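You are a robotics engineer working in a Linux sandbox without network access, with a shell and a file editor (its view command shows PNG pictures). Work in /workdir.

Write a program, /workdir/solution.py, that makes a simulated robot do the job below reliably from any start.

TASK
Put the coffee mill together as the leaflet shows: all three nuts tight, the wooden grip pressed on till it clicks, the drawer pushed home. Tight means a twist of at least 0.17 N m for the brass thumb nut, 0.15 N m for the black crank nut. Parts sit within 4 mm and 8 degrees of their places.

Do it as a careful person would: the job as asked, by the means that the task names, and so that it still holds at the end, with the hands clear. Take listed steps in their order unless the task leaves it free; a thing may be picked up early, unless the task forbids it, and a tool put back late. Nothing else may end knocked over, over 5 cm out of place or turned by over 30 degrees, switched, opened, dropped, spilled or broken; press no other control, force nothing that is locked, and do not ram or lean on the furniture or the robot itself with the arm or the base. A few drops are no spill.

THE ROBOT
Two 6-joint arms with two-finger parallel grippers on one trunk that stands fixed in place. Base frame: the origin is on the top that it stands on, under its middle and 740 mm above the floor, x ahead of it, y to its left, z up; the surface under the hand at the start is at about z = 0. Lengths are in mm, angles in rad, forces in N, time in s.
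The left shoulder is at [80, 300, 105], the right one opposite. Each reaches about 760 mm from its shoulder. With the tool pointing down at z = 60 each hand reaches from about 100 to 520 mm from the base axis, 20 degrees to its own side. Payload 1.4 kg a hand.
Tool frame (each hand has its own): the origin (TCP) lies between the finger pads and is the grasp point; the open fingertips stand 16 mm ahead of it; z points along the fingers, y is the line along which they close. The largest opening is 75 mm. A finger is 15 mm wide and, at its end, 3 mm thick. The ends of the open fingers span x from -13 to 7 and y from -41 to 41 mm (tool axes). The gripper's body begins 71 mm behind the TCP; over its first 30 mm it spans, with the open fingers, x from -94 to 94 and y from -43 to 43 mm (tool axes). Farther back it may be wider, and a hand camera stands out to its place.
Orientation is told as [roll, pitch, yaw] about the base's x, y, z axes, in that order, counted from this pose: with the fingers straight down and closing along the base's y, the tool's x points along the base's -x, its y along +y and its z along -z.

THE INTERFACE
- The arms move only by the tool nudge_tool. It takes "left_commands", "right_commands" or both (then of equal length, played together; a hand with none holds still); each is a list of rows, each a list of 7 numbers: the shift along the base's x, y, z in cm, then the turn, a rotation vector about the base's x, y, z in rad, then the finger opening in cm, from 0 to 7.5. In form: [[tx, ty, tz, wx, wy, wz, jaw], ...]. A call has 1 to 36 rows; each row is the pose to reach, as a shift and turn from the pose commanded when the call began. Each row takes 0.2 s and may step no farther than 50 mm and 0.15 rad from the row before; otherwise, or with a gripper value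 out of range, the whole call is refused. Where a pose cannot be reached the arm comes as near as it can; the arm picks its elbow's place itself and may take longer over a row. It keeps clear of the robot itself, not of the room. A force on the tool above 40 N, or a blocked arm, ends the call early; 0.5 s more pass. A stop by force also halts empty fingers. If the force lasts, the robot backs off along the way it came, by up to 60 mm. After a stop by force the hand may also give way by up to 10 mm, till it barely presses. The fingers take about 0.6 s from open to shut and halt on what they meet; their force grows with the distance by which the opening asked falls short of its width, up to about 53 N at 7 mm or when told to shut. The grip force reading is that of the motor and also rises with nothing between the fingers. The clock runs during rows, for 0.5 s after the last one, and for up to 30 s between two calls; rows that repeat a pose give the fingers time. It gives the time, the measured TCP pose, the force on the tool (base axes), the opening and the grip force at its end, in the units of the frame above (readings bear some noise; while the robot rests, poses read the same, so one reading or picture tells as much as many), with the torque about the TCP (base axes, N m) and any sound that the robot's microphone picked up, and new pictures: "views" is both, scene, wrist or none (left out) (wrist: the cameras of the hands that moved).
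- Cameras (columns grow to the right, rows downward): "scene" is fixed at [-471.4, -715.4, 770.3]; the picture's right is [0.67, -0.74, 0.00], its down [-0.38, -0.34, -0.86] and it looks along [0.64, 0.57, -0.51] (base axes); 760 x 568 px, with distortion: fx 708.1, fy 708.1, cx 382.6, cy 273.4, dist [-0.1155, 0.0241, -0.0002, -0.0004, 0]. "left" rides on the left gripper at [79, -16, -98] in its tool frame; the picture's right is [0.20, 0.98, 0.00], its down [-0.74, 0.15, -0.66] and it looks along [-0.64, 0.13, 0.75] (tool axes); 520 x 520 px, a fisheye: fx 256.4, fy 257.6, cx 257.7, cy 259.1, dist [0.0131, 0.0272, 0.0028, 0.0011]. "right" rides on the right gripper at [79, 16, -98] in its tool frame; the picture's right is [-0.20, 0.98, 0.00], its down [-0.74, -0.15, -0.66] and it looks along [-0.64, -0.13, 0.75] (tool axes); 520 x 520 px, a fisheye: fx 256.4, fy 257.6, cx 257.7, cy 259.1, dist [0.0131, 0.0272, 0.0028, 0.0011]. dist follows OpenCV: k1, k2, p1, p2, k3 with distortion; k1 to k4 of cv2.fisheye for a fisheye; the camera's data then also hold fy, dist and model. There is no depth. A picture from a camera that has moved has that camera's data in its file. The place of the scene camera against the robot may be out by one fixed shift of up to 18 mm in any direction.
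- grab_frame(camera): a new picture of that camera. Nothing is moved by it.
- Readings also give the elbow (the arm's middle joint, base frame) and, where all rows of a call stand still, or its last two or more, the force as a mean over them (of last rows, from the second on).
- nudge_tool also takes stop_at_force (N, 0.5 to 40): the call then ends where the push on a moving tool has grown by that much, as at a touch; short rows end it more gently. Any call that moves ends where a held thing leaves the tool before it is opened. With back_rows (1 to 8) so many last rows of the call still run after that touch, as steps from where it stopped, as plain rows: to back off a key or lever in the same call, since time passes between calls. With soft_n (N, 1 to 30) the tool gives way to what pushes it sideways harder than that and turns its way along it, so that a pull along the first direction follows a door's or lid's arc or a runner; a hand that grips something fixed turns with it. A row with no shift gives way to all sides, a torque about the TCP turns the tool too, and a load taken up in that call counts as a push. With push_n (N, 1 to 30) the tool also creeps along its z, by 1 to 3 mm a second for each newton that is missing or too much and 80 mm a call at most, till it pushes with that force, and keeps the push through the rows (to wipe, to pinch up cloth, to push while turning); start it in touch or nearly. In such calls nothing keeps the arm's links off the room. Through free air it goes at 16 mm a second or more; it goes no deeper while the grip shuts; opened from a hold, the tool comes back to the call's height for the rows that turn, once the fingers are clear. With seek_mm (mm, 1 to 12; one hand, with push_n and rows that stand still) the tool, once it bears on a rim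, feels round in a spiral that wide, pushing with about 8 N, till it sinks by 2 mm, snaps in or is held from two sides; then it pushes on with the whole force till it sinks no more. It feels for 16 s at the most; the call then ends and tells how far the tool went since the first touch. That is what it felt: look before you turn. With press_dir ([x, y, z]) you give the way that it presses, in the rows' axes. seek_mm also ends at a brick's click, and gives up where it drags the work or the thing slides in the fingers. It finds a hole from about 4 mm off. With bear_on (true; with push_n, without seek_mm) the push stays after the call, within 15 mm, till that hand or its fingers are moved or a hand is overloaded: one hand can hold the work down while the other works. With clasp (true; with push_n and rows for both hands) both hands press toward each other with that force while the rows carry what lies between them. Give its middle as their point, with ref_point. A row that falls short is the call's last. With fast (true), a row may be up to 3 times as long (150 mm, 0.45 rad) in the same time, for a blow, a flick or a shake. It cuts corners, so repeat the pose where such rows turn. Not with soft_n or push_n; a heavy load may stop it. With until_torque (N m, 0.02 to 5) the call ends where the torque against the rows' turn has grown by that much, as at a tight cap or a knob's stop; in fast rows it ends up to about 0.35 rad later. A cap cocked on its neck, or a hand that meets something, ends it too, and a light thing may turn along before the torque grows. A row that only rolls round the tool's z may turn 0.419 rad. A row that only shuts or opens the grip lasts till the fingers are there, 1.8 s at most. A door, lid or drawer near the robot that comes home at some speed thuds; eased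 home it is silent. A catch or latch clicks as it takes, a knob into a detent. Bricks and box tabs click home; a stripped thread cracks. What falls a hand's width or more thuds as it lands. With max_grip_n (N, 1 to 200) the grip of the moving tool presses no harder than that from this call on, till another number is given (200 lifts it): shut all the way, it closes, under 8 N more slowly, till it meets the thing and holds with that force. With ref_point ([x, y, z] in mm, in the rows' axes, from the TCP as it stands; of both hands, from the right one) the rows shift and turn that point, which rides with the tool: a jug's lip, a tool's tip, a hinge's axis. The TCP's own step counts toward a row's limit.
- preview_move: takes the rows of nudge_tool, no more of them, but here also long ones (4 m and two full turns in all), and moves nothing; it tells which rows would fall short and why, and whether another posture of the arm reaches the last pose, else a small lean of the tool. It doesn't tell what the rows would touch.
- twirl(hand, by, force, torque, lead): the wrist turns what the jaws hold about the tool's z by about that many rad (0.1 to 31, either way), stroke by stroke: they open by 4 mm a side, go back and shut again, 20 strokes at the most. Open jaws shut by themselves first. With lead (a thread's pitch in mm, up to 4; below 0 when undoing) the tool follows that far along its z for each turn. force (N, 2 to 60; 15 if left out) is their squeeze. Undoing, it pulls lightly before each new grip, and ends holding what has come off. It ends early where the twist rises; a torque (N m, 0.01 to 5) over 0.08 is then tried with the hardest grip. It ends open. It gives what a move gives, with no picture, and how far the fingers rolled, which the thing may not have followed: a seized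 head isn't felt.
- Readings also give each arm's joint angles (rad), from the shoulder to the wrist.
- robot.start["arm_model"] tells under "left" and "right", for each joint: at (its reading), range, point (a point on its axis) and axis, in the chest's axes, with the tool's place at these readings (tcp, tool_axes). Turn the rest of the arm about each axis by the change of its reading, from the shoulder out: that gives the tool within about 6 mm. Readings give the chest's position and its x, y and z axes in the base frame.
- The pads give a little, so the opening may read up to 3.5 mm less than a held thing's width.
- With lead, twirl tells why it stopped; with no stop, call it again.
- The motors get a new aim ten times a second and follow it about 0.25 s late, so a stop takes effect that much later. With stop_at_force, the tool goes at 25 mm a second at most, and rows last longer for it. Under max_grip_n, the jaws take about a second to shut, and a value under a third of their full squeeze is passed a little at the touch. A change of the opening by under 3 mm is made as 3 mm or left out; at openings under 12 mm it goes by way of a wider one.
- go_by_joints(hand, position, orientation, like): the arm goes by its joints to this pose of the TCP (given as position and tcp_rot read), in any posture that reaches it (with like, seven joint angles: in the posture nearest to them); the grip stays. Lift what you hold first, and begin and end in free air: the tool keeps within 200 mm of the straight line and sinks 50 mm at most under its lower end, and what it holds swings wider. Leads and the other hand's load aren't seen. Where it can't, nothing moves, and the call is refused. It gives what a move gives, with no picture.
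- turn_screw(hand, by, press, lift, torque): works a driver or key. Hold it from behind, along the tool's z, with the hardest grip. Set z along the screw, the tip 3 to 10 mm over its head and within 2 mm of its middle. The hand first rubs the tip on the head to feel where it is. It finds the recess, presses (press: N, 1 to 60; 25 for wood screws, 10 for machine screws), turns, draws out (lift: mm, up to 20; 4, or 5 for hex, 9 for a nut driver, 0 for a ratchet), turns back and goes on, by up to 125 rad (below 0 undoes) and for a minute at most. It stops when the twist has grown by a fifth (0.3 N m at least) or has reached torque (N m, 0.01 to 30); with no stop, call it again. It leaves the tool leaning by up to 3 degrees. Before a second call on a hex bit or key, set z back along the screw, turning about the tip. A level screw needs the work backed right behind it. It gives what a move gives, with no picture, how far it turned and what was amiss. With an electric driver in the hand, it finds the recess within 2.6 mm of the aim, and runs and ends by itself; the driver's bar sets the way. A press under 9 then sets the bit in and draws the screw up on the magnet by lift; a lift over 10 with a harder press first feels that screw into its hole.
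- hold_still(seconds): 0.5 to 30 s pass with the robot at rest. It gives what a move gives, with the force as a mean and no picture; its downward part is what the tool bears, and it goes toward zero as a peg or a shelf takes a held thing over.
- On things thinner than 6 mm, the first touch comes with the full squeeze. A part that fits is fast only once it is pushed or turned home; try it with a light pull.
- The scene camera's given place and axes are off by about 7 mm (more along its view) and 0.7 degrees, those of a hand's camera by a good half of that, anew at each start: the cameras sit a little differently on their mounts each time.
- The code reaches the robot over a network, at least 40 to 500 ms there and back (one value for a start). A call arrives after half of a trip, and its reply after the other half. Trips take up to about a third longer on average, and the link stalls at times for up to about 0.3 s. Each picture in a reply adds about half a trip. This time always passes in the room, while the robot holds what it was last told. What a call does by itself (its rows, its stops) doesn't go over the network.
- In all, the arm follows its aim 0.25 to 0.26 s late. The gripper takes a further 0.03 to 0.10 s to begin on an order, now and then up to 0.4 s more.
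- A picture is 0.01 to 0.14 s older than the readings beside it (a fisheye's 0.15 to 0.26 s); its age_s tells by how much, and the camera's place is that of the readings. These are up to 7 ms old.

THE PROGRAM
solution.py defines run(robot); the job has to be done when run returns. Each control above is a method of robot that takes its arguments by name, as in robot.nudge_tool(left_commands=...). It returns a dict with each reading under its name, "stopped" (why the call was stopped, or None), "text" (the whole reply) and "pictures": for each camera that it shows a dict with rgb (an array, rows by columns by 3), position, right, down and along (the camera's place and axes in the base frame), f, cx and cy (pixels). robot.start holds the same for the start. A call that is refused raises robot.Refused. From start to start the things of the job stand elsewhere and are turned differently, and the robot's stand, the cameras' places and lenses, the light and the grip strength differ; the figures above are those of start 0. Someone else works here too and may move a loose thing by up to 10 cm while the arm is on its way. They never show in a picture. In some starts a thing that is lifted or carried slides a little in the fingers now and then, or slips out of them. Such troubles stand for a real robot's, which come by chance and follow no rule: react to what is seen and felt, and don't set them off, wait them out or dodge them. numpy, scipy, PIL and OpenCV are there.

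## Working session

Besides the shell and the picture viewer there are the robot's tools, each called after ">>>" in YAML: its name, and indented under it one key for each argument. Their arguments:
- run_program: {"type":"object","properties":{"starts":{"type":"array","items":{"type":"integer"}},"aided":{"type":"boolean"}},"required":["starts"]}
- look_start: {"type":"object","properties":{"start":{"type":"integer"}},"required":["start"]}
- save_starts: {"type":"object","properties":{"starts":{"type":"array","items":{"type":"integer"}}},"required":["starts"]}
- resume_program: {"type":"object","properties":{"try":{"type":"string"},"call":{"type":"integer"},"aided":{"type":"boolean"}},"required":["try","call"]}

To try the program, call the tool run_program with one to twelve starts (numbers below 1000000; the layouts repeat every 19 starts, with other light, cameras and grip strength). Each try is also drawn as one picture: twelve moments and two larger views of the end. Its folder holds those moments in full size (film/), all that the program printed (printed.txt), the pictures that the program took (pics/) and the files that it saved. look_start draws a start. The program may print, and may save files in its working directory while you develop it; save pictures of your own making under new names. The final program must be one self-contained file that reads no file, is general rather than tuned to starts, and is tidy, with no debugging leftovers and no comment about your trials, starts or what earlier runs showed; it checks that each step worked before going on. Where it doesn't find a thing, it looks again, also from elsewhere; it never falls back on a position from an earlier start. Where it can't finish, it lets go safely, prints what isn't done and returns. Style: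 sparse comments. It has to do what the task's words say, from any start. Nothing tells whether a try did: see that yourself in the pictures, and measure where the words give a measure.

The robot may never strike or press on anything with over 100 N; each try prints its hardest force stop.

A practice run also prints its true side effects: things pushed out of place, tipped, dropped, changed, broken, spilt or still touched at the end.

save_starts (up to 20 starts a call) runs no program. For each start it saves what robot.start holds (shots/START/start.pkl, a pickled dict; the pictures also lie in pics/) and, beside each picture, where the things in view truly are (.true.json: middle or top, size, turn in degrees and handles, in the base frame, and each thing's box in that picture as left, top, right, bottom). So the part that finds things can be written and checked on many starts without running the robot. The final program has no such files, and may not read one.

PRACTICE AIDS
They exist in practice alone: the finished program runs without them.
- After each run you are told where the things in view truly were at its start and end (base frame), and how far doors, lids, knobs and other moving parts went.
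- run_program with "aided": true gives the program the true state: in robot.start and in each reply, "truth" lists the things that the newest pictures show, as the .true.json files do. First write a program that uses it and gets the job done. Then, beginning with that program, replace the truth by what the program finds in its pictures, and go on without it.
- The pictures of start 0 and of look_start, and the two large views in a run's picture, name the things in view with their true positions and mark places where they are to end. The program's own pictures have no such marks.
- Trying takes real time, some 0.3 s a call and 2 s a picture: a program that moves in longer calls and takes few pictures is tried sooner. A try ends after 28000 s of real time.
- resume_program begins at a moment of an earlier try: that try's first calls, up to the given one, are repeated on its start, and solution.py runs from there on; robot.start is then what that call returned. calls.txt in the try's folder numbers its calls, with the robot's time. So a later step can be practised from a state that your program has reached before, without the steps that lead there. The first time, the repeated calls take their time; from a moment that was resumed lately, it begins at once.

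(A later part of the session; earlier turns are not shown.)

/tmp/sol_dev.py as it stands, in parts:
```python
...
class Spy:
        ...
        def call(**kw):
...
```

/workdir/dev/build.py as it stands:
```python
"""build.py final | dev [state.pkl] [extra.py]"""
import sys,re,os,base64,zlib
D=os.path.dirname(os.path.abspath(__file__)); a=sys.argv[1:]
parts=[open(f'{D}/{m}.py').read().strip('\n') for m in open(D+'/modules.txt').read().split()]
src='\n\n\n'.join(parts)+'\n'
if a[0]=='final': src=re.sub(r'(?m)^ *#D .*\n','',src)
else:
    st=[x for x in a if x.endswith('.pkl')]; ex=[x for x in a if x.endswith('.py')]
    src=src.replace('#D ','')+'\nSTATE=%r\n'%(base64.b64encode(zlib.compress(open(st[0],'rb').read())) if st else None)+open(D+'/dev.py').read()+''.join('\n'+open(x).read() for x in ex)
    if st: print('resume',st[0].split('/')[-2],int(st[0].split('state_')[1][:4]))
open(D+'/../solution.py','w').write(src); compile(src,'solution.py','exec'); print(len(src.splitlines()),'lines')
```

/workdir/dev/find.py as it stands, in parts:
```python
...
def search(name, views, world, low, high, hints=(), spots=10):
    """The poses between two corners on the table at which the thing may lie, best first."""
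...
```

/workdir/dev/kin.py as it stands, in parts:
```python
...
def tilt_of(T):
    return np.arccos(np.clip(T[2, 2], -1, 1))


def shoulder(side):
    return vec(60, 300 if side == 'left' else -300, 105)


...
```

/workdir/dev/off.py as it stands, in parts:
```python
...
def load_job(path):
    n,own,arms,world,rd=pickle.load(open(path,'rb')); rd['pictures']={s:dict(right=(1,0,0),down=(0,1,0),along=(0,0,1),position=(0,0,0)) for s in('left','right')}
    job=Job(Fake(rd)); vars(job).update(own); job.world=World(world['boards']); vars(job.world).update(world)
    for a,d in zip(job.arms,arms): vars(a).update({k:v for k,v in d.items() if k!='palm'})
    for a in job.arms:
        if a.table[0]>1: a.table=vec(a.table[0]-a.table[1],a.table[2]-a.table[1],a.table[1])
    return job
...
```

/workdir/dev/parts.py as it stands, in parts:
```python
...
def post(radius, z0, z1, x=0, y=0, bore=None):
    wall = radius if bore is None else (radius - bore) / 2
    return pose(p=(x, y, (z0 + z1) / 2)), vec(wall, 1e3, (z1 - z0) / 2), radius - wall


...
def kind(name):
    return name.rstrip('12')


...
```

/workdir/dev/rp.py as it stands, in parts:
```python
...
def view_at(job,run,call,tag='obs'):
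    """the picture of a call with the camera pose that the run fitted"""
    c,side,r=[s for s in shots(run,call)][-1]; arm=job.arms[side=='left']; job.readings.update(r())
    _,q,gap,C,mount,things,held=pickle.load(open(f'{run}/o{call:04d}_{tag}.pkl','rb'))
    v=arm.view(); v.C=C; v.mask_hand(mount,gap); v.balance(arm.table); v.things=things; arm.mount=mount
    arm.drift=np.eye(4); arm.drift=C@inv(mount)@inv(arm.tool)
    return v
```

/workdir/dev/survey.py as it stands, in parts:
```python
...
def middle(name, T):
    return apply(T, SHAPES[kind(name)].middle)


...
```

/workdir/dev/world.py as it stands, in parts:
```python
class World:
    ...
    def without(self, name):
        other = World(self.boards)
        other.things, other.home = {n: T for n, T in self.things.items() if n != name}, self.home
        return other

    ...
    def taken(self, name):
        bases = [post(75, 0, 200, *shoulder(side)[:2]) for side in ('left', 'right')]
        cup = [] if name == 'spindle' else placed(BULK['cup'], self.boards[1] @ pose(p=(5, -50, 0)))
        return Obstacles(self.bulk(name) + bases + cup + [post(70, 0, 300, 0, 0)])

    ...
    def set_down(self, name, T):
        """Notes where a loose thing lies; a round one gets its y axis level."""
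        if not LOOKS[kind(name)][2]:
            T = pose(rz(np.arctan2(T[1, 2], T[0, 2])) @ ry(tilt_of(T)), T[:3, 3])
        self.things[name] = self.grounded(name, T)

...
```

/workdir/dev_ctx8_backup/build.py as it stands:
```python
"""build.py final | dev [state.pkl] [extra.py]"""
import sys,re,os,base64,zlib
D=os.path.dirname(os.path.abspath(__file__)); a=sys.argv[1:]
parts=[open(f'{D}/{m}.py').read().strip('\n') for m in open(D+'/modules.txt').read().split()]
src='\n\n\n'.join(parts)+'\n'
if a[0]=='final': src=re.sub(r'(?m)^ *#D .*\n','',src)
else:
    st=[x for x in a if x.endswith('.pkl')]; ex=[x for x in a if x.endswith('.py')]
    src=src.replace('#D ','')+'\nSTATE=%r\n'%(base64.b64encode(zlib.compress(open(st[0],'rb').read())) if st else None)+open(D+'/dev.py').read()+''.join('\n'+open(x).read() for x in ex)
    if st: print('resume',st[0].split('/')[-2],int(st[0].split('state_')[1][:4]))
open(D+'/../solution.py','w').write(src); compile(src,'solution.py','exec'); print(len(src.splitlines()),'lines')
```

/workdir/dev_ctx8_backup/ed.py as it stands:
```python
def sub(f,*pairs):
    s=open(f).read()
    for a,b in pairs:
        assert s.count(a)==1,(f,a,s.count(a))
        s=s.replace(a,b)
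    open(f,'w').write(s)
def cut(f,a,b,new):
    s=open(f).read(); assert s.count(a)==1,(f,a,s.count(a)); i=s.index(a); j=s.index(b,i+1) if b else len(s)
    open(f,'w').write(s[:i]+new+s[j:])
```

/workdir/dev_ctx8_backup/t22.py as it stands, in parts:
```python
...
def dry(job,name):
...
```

```bash
cd /workdir/dev; cat arm.py
```

```text
class Trouble(Exception):
    """A step did not go as planned."""


def finger_balls():
    z = vec(16, 11, -12, -54, -71)
    far, inner, outer = vec(-7.5, -7.5, -29, -66, -94), vec(0, 0, 1, 3.5, 4), vec(3, 3.5, 7.5, 25, 25)
    balls = [(x, y, h, 8) for x, h in ((-90.5, -57.5), (-77, -59.5)) for y in (10, 19)]
    for h in (14.3, 9.5, 4, -2, -9, -17, -26, -36, -47, -59, -68):
        x0, y0, y1 = (np.interp(-h, -z, a) for a in (far, inner, outer))
        r = (y1 - y0) / 2
        for x in np.linspace(x0 + r, 7 - r * 0.8, int((7 - x0) / (r + 4)) + 1):
            balls.append((x, y0 + r, h, r))
    return np.array(balls)


FINGER_BALLS = finger_balls()
PALM_BALLS = np.array([(x, y, -84, 16) for x in (-72, -44, -14, -4) for y in (-48, -24, 0, 24, 48)]
                      + [(-44, 0, z, 35) for z in (-110, -140, -170)] + [(-80, 0, -112, 24)])
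BASES = [block(22, 98, y - 102, y + 102, 0, 62) for y in (-300, 300)]
OUT_OF_REACH = 'out of reach'
JOINT_PLAY = vec(2, 3, 3, 9, 8, 10) / 1000
JOINT_STIFFNESS = vec(200, 200, 220, 11, 10, 10)
CALIBRATION_SPREAD = np.r_[0.01, 0.01, [0.045] * 4, 14, 4, 7, [0.008] * 3, 0.003, 0.007, 0.01, 0.015, [1.0] * 3, [0.005] * 3]


def carry(T, balls):
    return np.c_[apply(T, balls[:, :3]), balls[:, 3]]


def hand_balls(gap, palm=PALM_BALLS):
    one = FINGER_BALLS + [0, gap / 2, 0, 0]
    return np.vstack([one, one * [1, -1, 1, 1], palm])


def skeleton(side, q):
    """Points on the joints' axes and the axes, from the base out."""
    A, foot = rz(q[0]), shoulder(side)
    hub = foot + 20 * A[:, 0]
    elbow = hub + A @ ry(q[1]) @ vec(0, 0, 264)
    pitch = elbow + A @ ry(q[1] + q[2]) @ vec(-60, 0, 245)
    B = A @ ry(q[1] + q[2] + q[3])
    return np.array([foot, hub, elbow, pitch, pitch + 74 * B[:, 2]]), np.array([UP, A[:, 1], A[:, 1], A[:, 1], B[:, 0]])


def weight_torques(side, q):
    points, axes = skeleton(side, q)
    masses = vec(1.3, 1.0, 0.45, 1.1)
    middles = np.vstack([(points[1:4] + points[2:5]) / 2, apply(forward(side, q), (-38, 0, -120))])
    moments = np.cumsum((masses[:, None] * middles)[::-1], 0)[::-1] - np.cumsum(masses[::-1])[::-1, None] * points[1:]
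    return 9.81e-3 * (moments[:, 0] * axes[1:, 1] - moments[:, 1] * axes[1:, 0])


def give(side, q, force):
    """How far the commands must lead the soft joints for the tool to push with a force."""
    points, axes = skeleton(side, q)
    T = forward(side, q)
    arms = T[:3, 3] - np.vstack([points, points[4]])
    return np.cross(np.vstack([axes, T[:3, 2]]), arms) @ force / 1000 / JOINT_STIFFNESS


def real_pose(side, q, theta, torques=None):
    """Where the tool really is at these readings: joint offsets, base error, sag and tool error."""
    q = q + theta[:6]
    q[1:5] += theta[12:16] * (weight_torques(side, q - theta[:6]) if torques is None else torques)
    return moved(forward(side, q) @ pose(rot(theta[19:22]), theta[16:19]), theta[6:12], shoulder(side))


def apart(A, B):
    return np.linalg.norm(A[:3, 3] - B[:3, 3]), np.linalg.norm(rotvec(A[:3, :3] @ B[:3, :3].T))


def shifted(T, d):
    return pose(T[:3, :3], T[:3, 3] + d)


def change(A, B):
    return np.r_[B[:3, 3] - A[:3, 3], rotvec(B[:3, :3] @ A[:3, :3].T)]


class Arm:
    """One arm. All moves are made as changes from where the tool is read to be."""

    def __init__(self, robot, side, readings):
        self.robot, self.side, self.readings = robot, side, readings
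        self.theta = np.zeros(len(CALIBRATION_SPREAD))
        pictures = readings['pictures']
        #D pictures = pictures if side in pictures else {side: dict(right=(1, 0, 0), down=(0, 1, 0), along=(0, 0, 1), position=(0, 0, 0))}
        self.mount = inv(read_pose(readings, side)) @ camera_pose(pictures[side])
        self.table = vec(-0.2, -0.165, 4.83)
        self.drift, self.lead, self.order, self.jaw = np.eye(4), np.zeros(6), None, 75.0
        self.held, self.grasp, self.anchor, self.width = None, np.eye(4), np.eye(4), 0.0
        self.reply, self.seen, self.fresh, self.sounds, self.lost = readings, None, False, [], {}
        self.neighbours, self.barred, self.caution = Obstacles(BASES), [], 0
        eye = vec(79, 16 if side == 'right' else -16, -98)
        self.palm = np.vstack([PALM_BALLS, [(*(eye + [4, 0, -8]), 24), (45, eye[1] * 0.7, -120, 12), (15, eye[1] * 0.4, -125, 12)]])

    def get(self, name):
        return self.readings[f'{self.side}_{name}']

    @property
    def q(self):
        q = inverse(self.side, read_pose(self.readings, self.side))
        return read_joints(self.readings, self.side) if q is None else q

    @property
    def base(self):
        return moved(np.eye(4), self.theta[6:12], shoulder(self.side))

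    @property
    def tool(self):
        return self.real(self.q)

    @property
    def part(self):
        return self.tool @ inv(self.grasp)

    @property
    def gap(self):
        return self.get('finger_gap')

    def real(self, q):
        return self.drift @ real_pose(self.side, q, self.theta)

    def solve(self, T):
        """Joint readings at which the tool really is at T, or None."""
        th = self.theta
        q = inverse(self.side, inv(self.drift @ self.base) @ T @ inv(pose(rot(th[19:22]), th[16:19])))
        if q is None:
            return None
        q = q - th[:6]
        q[1:5] -= th[12:16] * weight_torques(self.side, q)
        return q

    def reach(self, T):
        """Like solve, but at the end of a joint's range the tool leans instead."""
        q, low, high = self.solve(T), Q_LOW + 0.015, Q_HIGH - 0.015
        if margin(q) > 0.015:
            return q
        found = least_squares(lambda q: change(self.real(q), T) * np.repeat([1, 12], 3), np.clip(self.q, low, high), bounds=(low, high))
        if np.linalg.norm(found.fun) > 4:
            raise Trouble(f'the {self.side} arm cannot reach there')
        return found.x

    def link_balls(self, q):
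        p, axes = skeleton(self.side, q)
        forearm = p[2] + np.linspace((-60, 0, 45), (-60, 0, 245), 6) @ (rz(q[0]) @ ry(q[1] + q[2])).T
        return np.c_[np.vstack([p[2], forearm, p[4] - np.outer((0, 48, 70), axes[4])]), [52, 40, 38, 36, 36, 38, 42, 42, 41, 39]]

    def body_clearance(self, q, balls, obstacles):
        """How far the links keep from the obstacles, and balls that ride with the hand from the robot itself."""
        p, hand = skeleton(self.side, q)[0], carry(forward(self.side, q), balls)
        spine = np.vstack([np.linspace(p[0] - [0, 0, 90], p[0], 4), np.linspace(p[1], p[2], 8)[:-2]])
        own = np.linalg.norm(hand[:, None, :3] - spine, axis=2) - hand[:, 3:] - np.r_[[44] * 5, [34] * 5]
        links = self.link_balls(q)
        return min(own.min(), self.neighbours.clearance(hand, 25), obstacles.clearance(links), self.neighbours.clearance(links, 25))

    def clearance(self, q, obstacles):
        balls = hand_balls(self.gap if self.held else self.jaw, self.palm)
        if self.held:
            load = carry(inv(self.grasp), load_balls(kind(self.held)))
            slide = -self.real(q)[2, :3] * SHAPES[kind(self.held)].radius / 5
            balls = np.vstack([balls, load, load[::3] + [*slide, 0]])
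        return min(obstacles.clearance(carry(self.real(q), balls)), self.body_clearance(q, balls, obstacles))

    def bulk(self, q, gap):
        """The arm as an obstacle for the other one."""
        p, hand = skeleton(self.side, q)[0], carry(self.real(q), hand_balls(gap, self.palm)) + [0, 0, 0, 6]
        balls = np.vstack([np.c_[np.linspace(p[1], p[2], 6), [44] * 6], self.link_balls(q), hand])
        return [post(r, z - r, z + r, x, y) for x, y, z, r in balls] + [post(55, 0, 150, *p[0, :2])]

    def play(self, changes, look=False, **options):
        """Runs changes of the commanded pose as rows. Returns why it stopped early, or None."""
        before, self.fresh = np.zeros(6), False
        for first in range(0, len(changes), 36):
            rows = [[*map(float, (x[:3] - before[:3]) / 10), *map(float, rotvec(rot(x[3:]) @ rot(-before[3:]))), float(self.jaw / 10)]
                    for x in changes[first:first + 36]]
            views = 'wrist' if look and first + 36 >= len(changes) else 'none'
            reply = self.robot.nudge_tool(**{self.side + '_commands': rows}, views=views, **options)
            self.readings.update(reply)
            self.reply = reply
            self.sounds.append(reply.get('heard') or '')
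            if self.held and self.gap < self.width * 0.6:
                name, self.lost[self.held], self.held = self.held, self.part, None
                raise Trouble(f'the {LABELS[kind(name)]} slipped out of the fingers')
            if any(words in reply['text'] for words in ("robot's body", 'leant on', 'was blocked')):
                self.barred.append(self.q)
            if reply['stopped'] or any('out of reach' in key for key in reply):
                return reply['stopped'] or OUT_OF_REACH
            before = changes[first + len(rows) - 1]
        self.fresh = look
        return None

    def follow(self, path, look=False, push=None, **options):
        """Runs through joint readings, taking up each joint's play where it turns round.

        A path that ends in touch comes with the force to push with."""
        q = self.q
        lead = self.lead if self.order is None else self.order - q
        #D q0 = q
        orders = [q + lead]
        for goal in [step for a, b in zip([q, *path], path) for step in self.between(a, b, 38, 0.12)]:
            lead, q = np.clip(lead + 8 * (goal - q), -JOINT_PLAY, JOINT_PLAY), goal
            orders.append(q + lead + (0 if push is None else give(self.side, q, push)))
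        start = forward(self.side, orders[0])
        changes = [change(start, forward(self.side, q)) for a, b in zip(orders, orders[1:]) for q in self.between(a, b, 47, 0.145)]
        self.order = None
        stop = self.play(changes + changes[-1:] * look, look, **options)
        #D _moves.append((_calls[0], self.side, np.array([q0, *path]), np.array(orders), self.q, self.lead, push, stop, options, self.held))
        self.lead = np.zeros(6) if stop else np.clip(orders[-1] - self.q, -JOINT_PLAY, JOINT_PLAY)
        self.order = None if stop or push is None else orders[-1]
        return stop

    def trace(self, poses, **options):
        return self.follow([self.reach(T) for T in poses], **options)

    def slide(self, T, stride=10.0, via=(), **options):
        """Moves in straight lines to T. Returns why it stopped early, or None."""
        poses = []
        for start, end in zip([self.tool, *via], [*via, T]):
            x = change(start, end)
            n = int(max(np.linalg.norm(x[:3]) / stride, np.linalg.norm(x[3:]) * 120 / min(stride, 14))) + 1
            poses += [moved(start, x * k / n) for k in range(1, n + 1)]
        return self.trace(poses, **options)

    def line(self, T, stride=10.0, look=False):
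        stop = self.slide(T, stride, look=look, stop_at_force=22)
        if stop and (stop != OUT_OF_REACH or apart(self.tool, T)[0] > 6):
            raise self.bump(f'the {self.side} hand was stopped: {stop}')

    def bump(self, words):
        """Makes the next plans keep away from this posture, and leave more room round the hand."""
        self.barred.append(self.q)
        self.caution = min(self.caution + 3, 6)
        return Trouble(words)

    def settle(self, T, near=0.8, tries=3):
        for _ in range(tries):
            far, angle = apart(self.tool, T)
            if far > near or angle > 0.03:
                self.line(T)

    def swing(self, centre, angle, sink=0.0, step=0.11, **options):
        """Turns the hand about the upright through a point."""
        start, n = self.tool, int(abs(angle) / step) + 1
        return self.trace([moved(start, vec(0, 0, -sink, 0, 0, angle) * k / n, centre) for k in range(1, n + 1)], **options)

    def stay(self, look=False, **options):
        return self.play([np.zeros(6)] * 2, look, **options)

    def hold(self, name, grasp):
        self.held, self.grasp, self.anchor, self.width = name, grasp, grasp, self.gap

    def bear(self, force, **options):
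        """Builds up a push on what the tool touches, or takes it off."""
        return self.follow([self.q] * 2, push=force, **options)

    def release(self, room):
        if self.order is not None and (np.abs(self.order - self.q) > 1.5 * JOINT_PLAY).any():
            self.bear(None)
        self.held = None
        self.set_jaw(min(self.gap + 2 * room, 75))

    def set_jaw(self, opening, force=None, look=False):
        if opening == 0 and self.order is None:
            self.order = self.q + self.lead
        self.jaw = opening
        self.stay(look, **({'max_grip_n': force} if force else {}))

    def between(self, q0, q1, stride=35.0, swing=0.115):
        n = 1
        while True:
            path = np.linspace(q0, q1, n + 1)
            poses = [forward(self.side, q) for q in path]
            worst = max(max(d / stride, a / swing) for d, a in map(apart, poses, poses[1:]))
            if worst <= 1:
                return list(path[1:])
            n = max(n + 1, int(n * worst))

    def route(self, goal, obstacles, room=14.0):
        """Joint waypoints to the goal that keep clear, or None."""
        start = self.q
        ends = [min(room, self.clearance(q, obstacles) - 1.5) for q in (start, goal)]
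        places, least = [self.real(q)[:3, 3] for q in (start, goal)], min(margin(start), margin(goal), 0) - 0.02

        def free(a, b):
            n = int(np.abs(b - a) @ [22, 22, 18, 14, 12, 8]) + 2
            for u in sorted(np.linspace(0, 1, n), key=lambda u: abs(u - 0.5)):
                q = a + (b - a) * u
                p = forward(self.side, q)[:3, 3]
                need = min(room, *(e + max(np.linalg.norm(p - c) - 25, 0) / 6 for e, c in zip(ends, places)))
                if margin(q) < least or self.clearance(q, obstacles) < need:
                    return False
            return True

        def raised(q, up):
            T = shifted(self.real(q), UP * up)
            for tilt in np.arange(0, 0.9, 0.1):
                high = self.solve(pose(rot(-tilt * rz(q[0])[:, 1]) @ T[:3, :3], T[:3, 3]))
                if margin(high) > 0:
                    return high
            return q

        if free(start, goal):
            return [goal]
        for up0, up1 in ((40, 40), (90, 40), (40, 90), (90, 90), (150, 60), (60, 150), (150, 150), (220, 220)):
            a, b = raised(start, up0), raised(goal, up1)
            if free(start, a) and free(b, goal) and free(a, b):
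                return [a, b, goal]
        random = np.random.default_rng(0)
        trees = [[[start]], [[goal]]]
        for k in range(300):
            mine, other = trees[k % 2], trees[1 - k % 2]
            base = mine[random.integers(len(mine))]
            q = raised(base[-1], random.uniform(0, 90)) + random.normal(size=6) * random.choice([0.03, 0.1, 0.3])
            if margin(q) > 0 and free(base[-1], q):
                mine.append(base + [q])
                near = min(other, key=lambda branch: np.abs(branch[-1] - q).sum())
                if free(q, near[-1]):
                    way = mine[-1] + near[::-1]
                    return (way if k % 2 == 0 else way[::-1])[1:]
        return None

    def travel(self, goal, obstacles, look=False):
        way = self.route(goal, obstacles) if margin(goal) > -0.04 else None
        if way is None:
            raise Trouble(f'there is no free way for the {self.side} arm')
        path = [self.q]
        for q in way:
            path += self.between(path[-1], q)
        stop = self.follow(path[1:-1] + self.between(path[-2], goal, 12, 0.06), look)
        if stop and (stop != OUT_OF_REACH or np.abs(self.q - goal).max() > 0.04):
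            self.barred.append(goal)
            raise Trouble(f'the {self.side} arm was stopped on its way: {stop}')

    def snap(self):
        if not (self.fresh and self.side in self.readings['pictures']):
            self.stay(look=True)
        self.fresh = False
        return self.view()

    def view(self):
        view = View(self.readings['pictures'][self.side], self.tool @ self.mount)
        view.arm, view.q, view.gap = self, self.q, self.gap
        return view

    def prepare(self, view):
        view.C = self.real(view.q) @ self.mount
        view.mask_hand(self.mount, view.gap)
        self.table = view.balance(self.table)
        return view

    def picture(self):
        return self.prepare(self.snap())
```

```bash
cd /workdir/dev; ./lg 051_start166 220 570 700 | grep -v " obs " | head -60; cat t44.py; grep -n "BASES" *.py | grep -v "^t[0-9]\|^e[0-9]" | head
```

```text
[570] true [([257 74 177] [165 189] 106 1) ([246 34 164] [148 179] -106 1)]
[573] turn 20 True stop21: the torque grew by the amount 0.50 [ 0.44 0.41 -0.82] [-0.10 -0.10 0.80] 0.04 26.10 [1.06 3.01]
[575] check cap 0.53 [-0.47 -1.47 -0.61] 1.36 [([258 74 177] [165 189] 78 1)]
[578] ===== 11 wooden grip
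[578] ---- checkpoint step11
[580] guesses crank [2.64 2.63 1.99][ -3.4 -6.2 -42.2]
[582] locate grip NOT SEEN 0.27
[583] locate grip NOT SEEN 0.19
[584] locate grip NOT SEEN 0.24
[605] locate grip NOT SEEN []
[606] locate grip NOT SEEN 0.17
[607] locate grip NOT SEEN 0.20
[609] locate grip NOT SEEN 0.13
[610] locate grip NOT SEEN 0.12
[611] locate grip NOT SEEN 0.05
[611] TROUBLE the wooden grip was not found
[611] ---- checkpoint trouble
[614] guesses crank [2.75 2.71 1.86][-11.3 -25. -26.9]
[616] locate grip NOT SEEN []
[617] locate grip NOT SEEN 0.24
[618] locate grip NOT SEEN 0.20
[638] locate grip NOT SEEN 0.20
[639] locate grip NOT SEEN 0.18
[640] locate grip NOT SEEN 0.18
[640] TROUBLE the wooden grip was not found
[640] ---- checkpoint trouble
[643] guesses crank [2.9 2.85 2.07][ 14.4 -1.7 -25.6]
[645] locate grip NOT SEEN 0.18
[646] locate grip NOT SEEN 0.21
[647] locate grip NOT SEEN 0.21
[667] locate grip NOT SEEN 0.15
[668] locate grip NOT SEEN 0.11
[669] locate grip NOT SEEN 0.16
[669] TROUBLE the wooden grip was not found
[669] ---- checkpoint trouble
[672] guesses crank [2.91 2.89 2.23][ 0.4 -7.3 -32.6]
[674] locate grip NOT SEEN []
[675] locate grip NOT SEEN 0.25
[676] locate grip NOT SEEN 0.20
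[696] locate grip NOT SEEN 0.20
[697] locate grip NOT SEEN 0.03
[698] locate grip NOT SEEN 0.16
[698] TROUBLE the wooden grip was not found
[698] ---- checkpoint trouble
"""dry planning from a checkpoint: t44 RUN step name"""
from t22 import *
job=load_job(sorted(glob.glob(f'../runs/{sys.argv[1]}/state_*step{sys.argv[2]}.pkl'))[0]); name=sys.argv[3]
if len(sys.argv)>4: job.world.put_mill(shifted(job.world.things['body'],vec(*map(float,sys.argv[4:6]),0)))
if name=='drawer':
    job.push=lambda arm,T,out,way,*a:print("  mill pushed",arm.side,-way,np.degrees(np.arccos(-T[2,2]))) or 0; job.locate_mill=job.back_off=lambda *a:0; t=time.time()
    for slack in (2.5,2,1):
        if job.drawer_has_room(job.world.things['body'],slack) or not job.make_room(): break
    print(change(job.world.home,job.world.things['body']),time.time()-t)
print(dry(job,name))
arm.py:20:BASES = [block(22, 98, y - 102, y + 102, 0, 62) for y in (-300, 300)]
arm.py:94:        self.neighbours, self.barred, self.caution = Obstacles(BASES), [], 0
survey.py:123:            arm.neighbours = Obstacles(BASES + other.bulk(parked(other.side), 75))
survey.py:182:        world.bases = [placed([item], arm.base)[0] for item, arm in zip(BASES, self.arms)]
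world.py:7:        self.home, self.bases = None, BASES
```

```bash
cd /workdir/dev; cat rp.py | head -80; cat t22.py | head -60
```

```text
"""replays of a run folder's pictures"""
from off import *
import re,ast
def shots(run,upto=10**9):
    """[(call, side, readings)] for every wrist picture; call 0 is the start"""
    files=sorted(f for f in glob.glob(run+'/pics/*.json') if 'true' not in f and 'scene' not in f); files.sort(key=lambda f:int(os.path.basename(f).split('_')[0]))
    calls=[(int(l.split()[0]),l.split()[2],float(re.search(r'\] ([\d.]+) (None|stopped|[a-z])',l.split("'views'")[1])[1])) for l in open(run+'/trace.txt') if "'views': 'wrist'" in l]
    calls=[(0,'left',75.),(0,'right',75.)]+calls
    Q={m[0]:m[4] for m in pickle.load(open(run+'/moves.pkl','rb'))}; mount={}; out=[]
    for (c,side,gap),f in zip(calls,files):
        assert side in f,(c,side,f)
        if c in Q and side not in mount: mount[side]=inv(forward(side,Q[c]))@camera_pose(json.load(open(f)))
    for (c,side,gap),f in zip(calls,files):
        if c>upto: break
        out.append((c,side,Lazy(f,side,gap,mount[side])))
    return out
class Lazy:
    def __init__(s,*a): s.a=a
    def __call__(s):
        f,side,gap,mount=s.a; d=json.load(open(f)); d['rgb']=cv2.imread(f[:-5]+'.png')[...,::-1]; T=camera_pose(d)@inv(mount)
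        U,_,V=np.linalg.svd(T[:3,:3]); R=U@V
        return {'pictures':{side:d},side+'_position':T[:3,3],side+'_tcp_rot':Rotation.from_matrix(R@DOWN).as_euler('xyz'),side+'_finger_gap':gap}
def start_job(run,upto=23):
    S=shots(run,upto); a,b=S[0][2](),S[1][2](); start={**a,**b,'pictures':{**a['pictures'],**b['pictures']}}
    job=Job(Fake(start)); job.views=[]
    def sweep(arm):
        out=[]
        for c,side,r in S:
            if side==arm.side and c<=22: job.readings.update(r()); out.append(arm.view())
        job.views+=out; return out
    job.sweep=sweep; job.sweeps=1; job.face_drawer=lambda v:0
    return job
def view_at(job,run,call,tag='obs'):
    """the picture of a call with the camera pose that the run fitted"""
    c,side,r=[s for s in shots(run,call)][-1]; arm=job.arms[side=='left']; job.readings.update(r())
    _,q,gap,C,mount,things,held=pickle.load(open(f'{run}/o{call:04d}_{tag}.pkl','rb'))
    v=arm.view(); v.C=C; v.mask_hand(mount,gap); v.balance(arm.table); v.things=things; arm.mount=mount
    arm.drift=np.eye(4); arm.drift=C@inv(mount)@inv(arm.tool)
    return v
"""dry run of planning: for each layout and part, plans fetch (with simulated shifts)"""
from t14 import *
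class Done(Exception): pass
def dry(job,name):
    log=[]
    def locate(n): return job.world.things[n]
    def pick(n,plan): job.last=plan; return plan.arm
    def put_down(arm,T,spot):
        p=job.last; part=T@inv(p.grasp.pose); t=np.degrees(tilt_of(part)); rest=min(LOOKS[kind(name)][1][:3],key=lambda r:abs(r-t))
        if not LOOKS[kind(name)][2]: part=pose(tidy(name,part)[:3,:3]@ry(np.radians(rest-t)),part[:3,3])
        else: part=pose(rz(heading_of(part)),part[:3,3])
        job.world.things[name]=part; log.append('%s>%d(%d)@%s'%(arm.side[0],rest,t,spot[:2].astype(int)))
    def go(*a,**k): raise Done
    job.locate,job.pick,job.put_down,job.go_to_mill=locate,pick,put_down,go; job.find_crank=lambda:0
    t=time.time()
    try:
        {'crank':job.put_on_crank,'nut':lambda:job.start_nut(name),'cap':lambda:job.start_nut(name)}.get(kind(name),lambda:job.bring(name))()
    except Done: p=job.last; log.append('%s %.1f tilt %d/%d'%(p.arm.side[0],p.cost,np.degrees(np.arccos(-p.pick[2,2])),np.degrees(np.arccos(-p.place[2,2]))))
    except Trouble as e: log.append('FAIL '+str(e))
    return ' '.join(log)+' %.0fs'%(time.time()-t)
if __name__=='__main__':
  names=[a for a in sys.argv[1:] if not a.isdigit()] or ORDER
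  for L in map(int,filter(str.isdigit,sys.argv[1:])):
    for name in names:
        job=mill_world(L,ORDER[:ORDER.index(name)])
        if name=='drawer':
            job.push=lambda arm,T,out,far,*a:print('  mill pushed',arm.side,-out*far,np.degrees(np.arccos(-T[2,2]))) or 0; job.locate_mill=lambda *a:0; job.planner('drawer')(None) or job.make_room(); del job.push
        if name in job.world.things: print(L,name,dry(job,name),flush=True)
        if name=='drawer':
            job.use=lambda arm:arm
            try: job.push_drawer(50,1)
            except Trouble as e: print(L,'FAIL',e)
            except Done: pass
```

```bash
cd /workdir/dev; cat > e28.py <<'E'
from ed import *
sub('world.py',("        bases = [post(75, 0, 200, *shoulder(side)[:2]) for side in ('left', 'right')]\n","        bases = [post(48, 0, 200, *shoulder(side)[:2]) for side in ('left', 'right')] + self.bases\n"))
E
python e28.py
cat > t54.py <<'E'
"""replay a look_for picture: t54 RUN step name call..."""
from t22 import *
from rp import *
run='../runs/'+sys.argv[1]; job=load_job(sorted(glob.glob(f'{run}/state_*step{sys.argv[2]}.pkl'))[0]); name=sys.argv[3]
T=job.world.things[name]; print(middle(name,T),np.degrees(tilt_of(T)))
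for c in map(int,sys.argv[4:]):
    v=view_at(job,run,c,'locate'); centre=middle(name,T)
    found=search(kind(name),[v],job.world.without(name),centre-45,centre+45,[T],5)
    print(c,[(middle(name,f.pose).round(0),round(np.degrees(tilt_of(f.pose))),round(f.edge,2)) for f in found[:3]])
if found: job.world.set_down(name,found[0].pose); print(dry(job,name))
E
./py t54.py 051_start166 11 grip 582 583 584
```

```text
[ 140.74 -281.27   13.07] 77.07551055090619
582 [(array([ 138., -282.,   14.]), 78, np.float64(0.72)), (array([ 138., -282.,   14.]), 78, np.float64(0.72)), (array([ 138., -282.,   14.]), 77, np.float64(0.72))]
583 [(array([ 137., -283.,   14.]), 76, np.float64(0.68)), (array([ 137., -283.,   14.]), 76, np.float64(0.68)), (array([ 137., -283.,   14.]), 76, np.float64(0.68))]
584 [(array([ 138., -282.,   13.]), 77, np.float64(0.73)), (array([ 138., -282.,   13.]), 78, np.float64(0.73)), (array([ 138., -282.,   13.]), 78, np.float64(0.73))]
r>78(77)@[ 225 -129] r 3.9 tilt 28/56 11s
```

```bash
cd /workdir/dev; python build.py dev ../runs/051_start166/state_0578_step11.pkl
```

```text
resume 051_start166 578
2907 lines
```

>>> resume_program:
  try: "051_start166"
  call: 578
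  aided: true

```text
start 166: the program ran to its end; ended at 2333 s after 119 calls; force stops 0; side effects: none; picture: runs/052_start166/film.png
truly, at the start (base frame, mm): coffee mill body middle [259.0, 75.0, 49.0], turned -84.0 degrees; burr spindle middle [234.0, 295.0, 64.0], turned -89.0 degrees; copper hopper middle [401.0, 228.0, 31.0], turned -88.0 degrees; spindle bush middle [375.0, -66.0, 17.0], turned -177.0 degrees; hopper cover middle [277.0, -110.0, 15.0], turned -90.0 degrees; mill crank middle [340.0, -177.0, 23.0], turned -90.0 degrees; brass washer middle [280.0, -245.0, 18.0], turned -90.0 degrees; grounds drawer middle [256.0, 373.0, 31.0], turned -89.0 degrees; brass thumb nut middle [218.0, -95.0, 18.0], turned 28.0 degrees; brass thumb nut middle [424.0, -175.0, 10.0], turned 26.0 degrees; black crank nut middle [130.0, -197.0, 12.0], turned 100.0 degrees; wooden crank grip middle [143.0, -283.0, 13.0], turned 137.0 degrees; table football ball middle [392.0, -347.0, 22.0], turned 60.0 degrees; small ball dish middle [392.0, -347.0, 10.0], turned -120.0 degrees; burr board middle [284.0, 301.0, 17.0], turned -89.0 degrees; crank board middle [280.0, -160.0, 10.0], turned -90.0 degrees
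truly, at the end (base frame, mm): coffee mill body middle [259.0, 75.0, 49.0], turned -84.0 degrees; copper hopper middle [258.0, 75.0, 110.0], turned 141.0 degrees; spindle bush middle [259.0, 75.0, 135.0], turned -159.0 degrees; hopper cover middle [258.0, 75.0, 143.0], turned -68.0 degrees; mill crank middle [264.0, 32.0, 164.0], turned -82.0 degrees; brass washer middle [259.0, 74.0, 163.0], turned 16.0 degrees; grounds drawer middle [235.0, 74.0, 35.0], turned -84.0 degrees; brass thumb nut middle [311.0, 34.0, 98.0], turned 76.0 degrees; brass thumb nut middle [207.0, 117.0, 98.0], turned -30.0 degrees; black crank nut middle [259.0, 74.0, 177.0], turned 107.0 degrees; wooden crank grip middle [270.0, -10.0, 178.0], turned 74.0 degrees; red-striped towel middle [346.0, 521.0, 20.0], its own corners [[441.0, 598.0, 2.0], [374.0, 513.0, 1.0], [283.0, 443.0, 1.0], [299.0, 630.0, 1.0]], 24% lying open; table football ball middle [392.0, -347.0, 22.0], turned 60.0 degrees; small ball dish middle [392.0, -347.0, 10.0], turned -120.0 degrees; burr board middle [284.0, 301.0, 17.0], turned -89.0 degrees; crank board middle [280.0, -160.0, 10.0], turned -90.0 degrees
solution.py:2119: RuntimeWarning: invalid value encountered in arccos
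  note('shift', name, tilt, '->', plan.arm.side, spot, plan.grasp.tilt, plan.cost, np.degrees(np.arccos(-plan.pick[2, 2])), np.degrees(np.arccos(-plan.place[2, 2])), np.degrees(tilt_of(plan.place @ inv(plan.grasp.pose))))
697 calls; []
```

```bash
cd /workdir/dev; ./st 051; for n in 162 163 164 165 167 168 169 170 180; do echo == $n; grep -h "TROUBLE" ../runs/051_start$n/log.txt | cut -c1-160; done
```

```text
162 sv:22 ring:20h2 spindle:18 hopper:25 nut1:163h4 nut2:92 bush:26 cover:18 crank:25h1 washer:16 cap:142 wooden:29 turning:16 drawer:35h1 pointing:2
163 sv:22 ring:15 spindle:17 hopper:26 nut1:106h2 nut2:138 bush:22 cover:30T1 crank:35 washer:55h14 cap:139 wooden:30 turning:7 drawer:28 pointing:2
164 sv:22 ring:18 spindle:16 hopper:27 nut1:94 nut2:99 bush:26 cover:18 crank:65h1T1 washer:17 cap:148h2 wooden:33h1 turning:8 drawer:58 pointing:3
165 sv:22 ring:15h1 spindle:72h1T3 hopper:27 nut1:107 nut2:95 bush:26 cover:36T1 crank:22 washer:73h18T1 cap:183 wooden:57h4 turning:8 drawer:58h2T1 pointing:2
166 sv:23 ring:16 spindle:20 hopper:27 nut1:100 nut2:147h8 bush:22 cover:19 crank:23 washer:16 cap:165 wooden:233T7
167 sv:22 ring:15 spindle:17 hopper:32h1 nut1:91 nut2:137 bush:36 cover:18 crank:23h1 washer:15 cap:186h6 wooden:31h1 turning:7 drawer:64h1 pointing:3
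168 sv:22 ring:15 spindle:16 hopper:25 nut1:95 nut2:135T1 bush:25 cover:17 crank:21 washer:17 cap:155 wooden:60h1T1 turning:7 drawer:44T2 pointing:3
169 sv:22 ring:15 spindle:18 hopper:28 nut1:114h1 nut2:96h1 bush:25 cover:17 crank:25 washer:16 cap:131 wooden:42 turning:14 drawer:45h2 pointing:4
170 sv:22 ring:15 spindle:17 hopper:30 nut1:103 nut2:101 bush:73T1 cover:20 crank:90T5 washer:16 cap:132 wooden:42 turning:7 drawer:27 pointing:3
180 sv:23 ring:22T1 spindle:17 hopper:25 nut1:89 nut2:218h18T1 bush:56h13 cover:15 crank:23 washer:16h1 cap:153T1 wooden:41 turning:8 drawer:100h3 pointing:2
== 162
== 163
[354] TROUBLE the cover slipped out of the fingers
== 164
[343] TROUBLE the crank does not drop onto the spindle's square
== 165
[45] TROUBLE the spindle slipped out of the fingers
[55] TROUBLE the spindle slipped out of the fingers
[82] TROUBLE the spindle lies where it cannot be taken
[375] TROUBLE the cover slipped out of the fingers
[468] TROUBLE the washer does not go down
[751] TROUBLE the drawer sits badly in the fingers
== 167
== 168
[184] TROUBLE the thumb nut slipped out of the fingers
[552] TROUBLE the wooden grip slipped out of the fingers
[617] TROUBLE the drawer slipped out of the fingers
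[641] TROUBLE the left arm was stopped on its way: out of reach
== 169
== 170
[321] TROUBLE the bush does not go down
[400] TROUBLE the crank was missed
[411] TROUBLE the crank was missed
[423] TROUBLE the crank was missed
[434] TROUBLE the crank was missed
[445] TROUBLE the crank was missed
== 180
[27] TROUBLE the ring burr is no longer where it was seen
[230] TROUBLE the thumb nut does not go down
[531] TROUBLE the right hand was stopped: out of reach
```

```bash
cd /workdir/dev; ./lg 051_start170 200 385 470 | grep -v "checkpoint" | cut -c1-230 | head -70
```

```text
[387] gripped crank 19.50 20 [ 0.17 1.01 -0.14][ 0.3 -0.2 -0.4]
[387] in hand [-2.11 -1.71 5.42][ 4.7 0.2 -0.1] -0.54
[391] put down crank [-1.05 -1.11 -1.92][-0.1 0.6 -0.3] 5.37
[394] locate crank [(0 0.55 4.72 4.72)] [([298 -85 21] [4 38] -21 3)]
[394] shift crank 16.57 -> right [165. -69.91 0. ] None 9.85 0 0 16.57
[400] gripped crank 0 33.68 [2.29 1.64 1.27][ 0.5 -0.2 0. ]
[400] TROUBLE the crank was missed
[407] locate crank [(0 0.59 5.25 5.25)] [([295 -90 21] [4 38] -32 3)]
[407] shift crank 20.12 -> right [165. -69.91 0. ] None 8.17 0 0 20.12
[411] gripped crank 0 26.90 [ 2.55 1.39 -1.75][ 0.1 -0.4 -0. ]
[411] TROUBLE the crank was missed
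[417] locate crank [(0 0.54 4.78 4.78)] [([294 -92 21] [4 38] -33 3)]
[417] shift crank 19.13 -> right [165. -69.91 0. ] None 8.85 0 0 19.13
[423] gripped crank 0 29.52 [0.36 1.71 1.07][ 0.4 -0.4 0.2]
[423] TROUBLE the crank was missed
[429] locate crank [(0 0.56 4.88 4.88)] [([292 -95 21] [4 38] -34 3)]
[429] shift crank 19.07 -> right [165. -69.91 0. ] None 9.15 0 0 19.07
[434] gripped crank 0 30.77 [-1.49 0.34 1.29][0.2 0.3 0.2]
[434] TROUBLE the crank was missed
[440] locate crank [(0 0.58 5.16 5.16)] [([289 -99 21] [4 38] -34 3)]
[440] shift crank 17.37 -> right [165. -69.91 0. ] None 8.79 0 0 17.37
[445] gripped crank 0 29.37 [-0.13 0.02 1.3 ][-0. 0.5 0.3]
[445] TROUBLE the crank was missed
[452] locate crank [(0 0.52 5.14 5.14)] [([286 -102 21] [4 38] -35 3)]
[452] plan crank left 3.21 16.80 20 [-2.67 0. 17.54]
[457] gripped crank 19.40 20 [-0.79 -0.42 -1. ][-0.3 0.4 -0.1]
[457] in hand [-1.44 0. 0.29][-0.1 -0.6 -0.7] 0.02
[459] at mill 0.61
[460] watch right [ 14.04 -265.9 2.98] [ 0.91 0.07 -0.42]
[460] cross [0.32 0.52] [ 0.37 -0.08 -0.53][-0. -0. 0.] -0.64
[461] at [-0.38 2.62 26.75] 0.74 [1.30 -0.80 1.20] [([322 135 192] [177 207] -4 1)]
[462] peck 22 [0. 0.] [-0.41 1.85 19.55] None
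[463] sink 19.55 16.83 None
[464] sink 16.83 9.47 None
[465] at [-0.64 1.39 9.8 ] 0.74 [2.10 -2.30 1.50] [([321 135 175] [160 190] -4 1)]
[467] swung -1.61
[469] at [-0.14 -0.02 -0.69] 0.33 [-3.20 0.60 2.50] [([269 96 165] [150 180] -104 1)]
```

```bash
cd /workdir/dev; ./lg 051_start170 200 365 400 | grep -v "checkpoint" | cut -c1-260 | head -70; ls ../runs/051_start170/o0{38,39,40,41}*png; grep -n "crank" parts.py
```

```text
[370] gripped cover 34.60 35.40 [-1.94 0.04 -0.17][ 0.1 0.1 -0.1]
[370] in hand [-1.38 0.01 0.97][ 0. -0.9 0.2] 0.29
[372] at mill 0.57
[373] watch right [-120.06 -237.07 4.83] [ 0.81 -0.48 -0.35]
[373] cross [0.48 0.67] [-0.02 0.03 0.13][0.3 0.4 0. ] 0.12
[374] at [ 1.68 -0.42 13.21] 0.78 [3 -2.20 1.80] [([282 136 156] [149 163] -45 0)]
[375] peck 6.50 [0. 0.] [ 0.28 -0.31 4.78] None
[376] sink 4.78 3.27 None
[377] sink 3.27 2.47 None
[378] at [ 1.03 -0.66 2.25] 0.36 [0.40 -0.40 1.20] [([281 136 145] [138 152] -45 1)]
[381] check cover 0.53 [-0.26 0.25 1.11] 0.44 [([280 136 143] [136 149] -45 0)]
[381] ===== 8 crank
[383] locate crank [(0 0.57 5.38 5.38)] [([370 -102 21] [4 38] 15 3)]
[383] shift crank 0.23 -> right [300. -84.91 8. ] 0 3.95 0.23 0 0
[387] gripped crank 19.50 20 [ 0.17 1.01 -0.14][ 0.3 -0.2 -0.4]
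[387] in hand [-2.11 -1.71 5.42][ 4.7 0.2 -0.1] -0.54
[391] put down crank [-1.05 -1.11 -1.92][-0.1 0.6 -0.3] 5.37
[394] locate crank [(0 0.55 4.72 4.72)] [([298 -85 21] [4 38] -21 3)]
[394] shift crank 16.57 -> right [165. -69.91 0. ] None 9.85 0 0 16.57
[400] gripped crank 0 33.68 [2.29 1.64 1.27][ 0.5 -0.2 0. ]
[400] TROUBLE the crank was missed
../runs/051_start170/o0381_obs_cover.png
../runs/051_start170/o0383_locate_crank.png
../runs/051_start170/o0384_obs_crank.png
../runs/051_start170/o0387_obs_crank.png
../runs/051_start170/o0389_obs_crank.png
../runs/051_start170/o0394_locate_crank.png
../runs/051_start170/o0395_obs_crank.png
../runs/051_start170/o0407_locate_crank.png
../runs/051_start170/o0408_obs_crank.png
../runs/051_start170/o0417_locate_crank.png
../runs/051_start170/o0418_obs_crank.png
41:    crank=Shape(
77:    crank=[block(-10, 10, -10, 10, 0, 12), block(0, 85, -6, 6, 4, 9), post(9, 4, 11, 85), post(4, 4, 29, 85)],
88:    bush=Seat(125.8, 47, [47, 25, 9.5], 4.9), cover=Seat(135.6, 37, [6.5], 0), crank=Seat(150.3, 22, [22], 10),
92:LABELS = dict(ring='ring burr', spindle='spindle', hopper='hopper', nut='thumb nut', bush='bush', cover='cover', crank='crank',
93:              washer='washer', cap='crank nut', grip='wooden grip', drawer='drawer', body='mill', dish='dish')
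```

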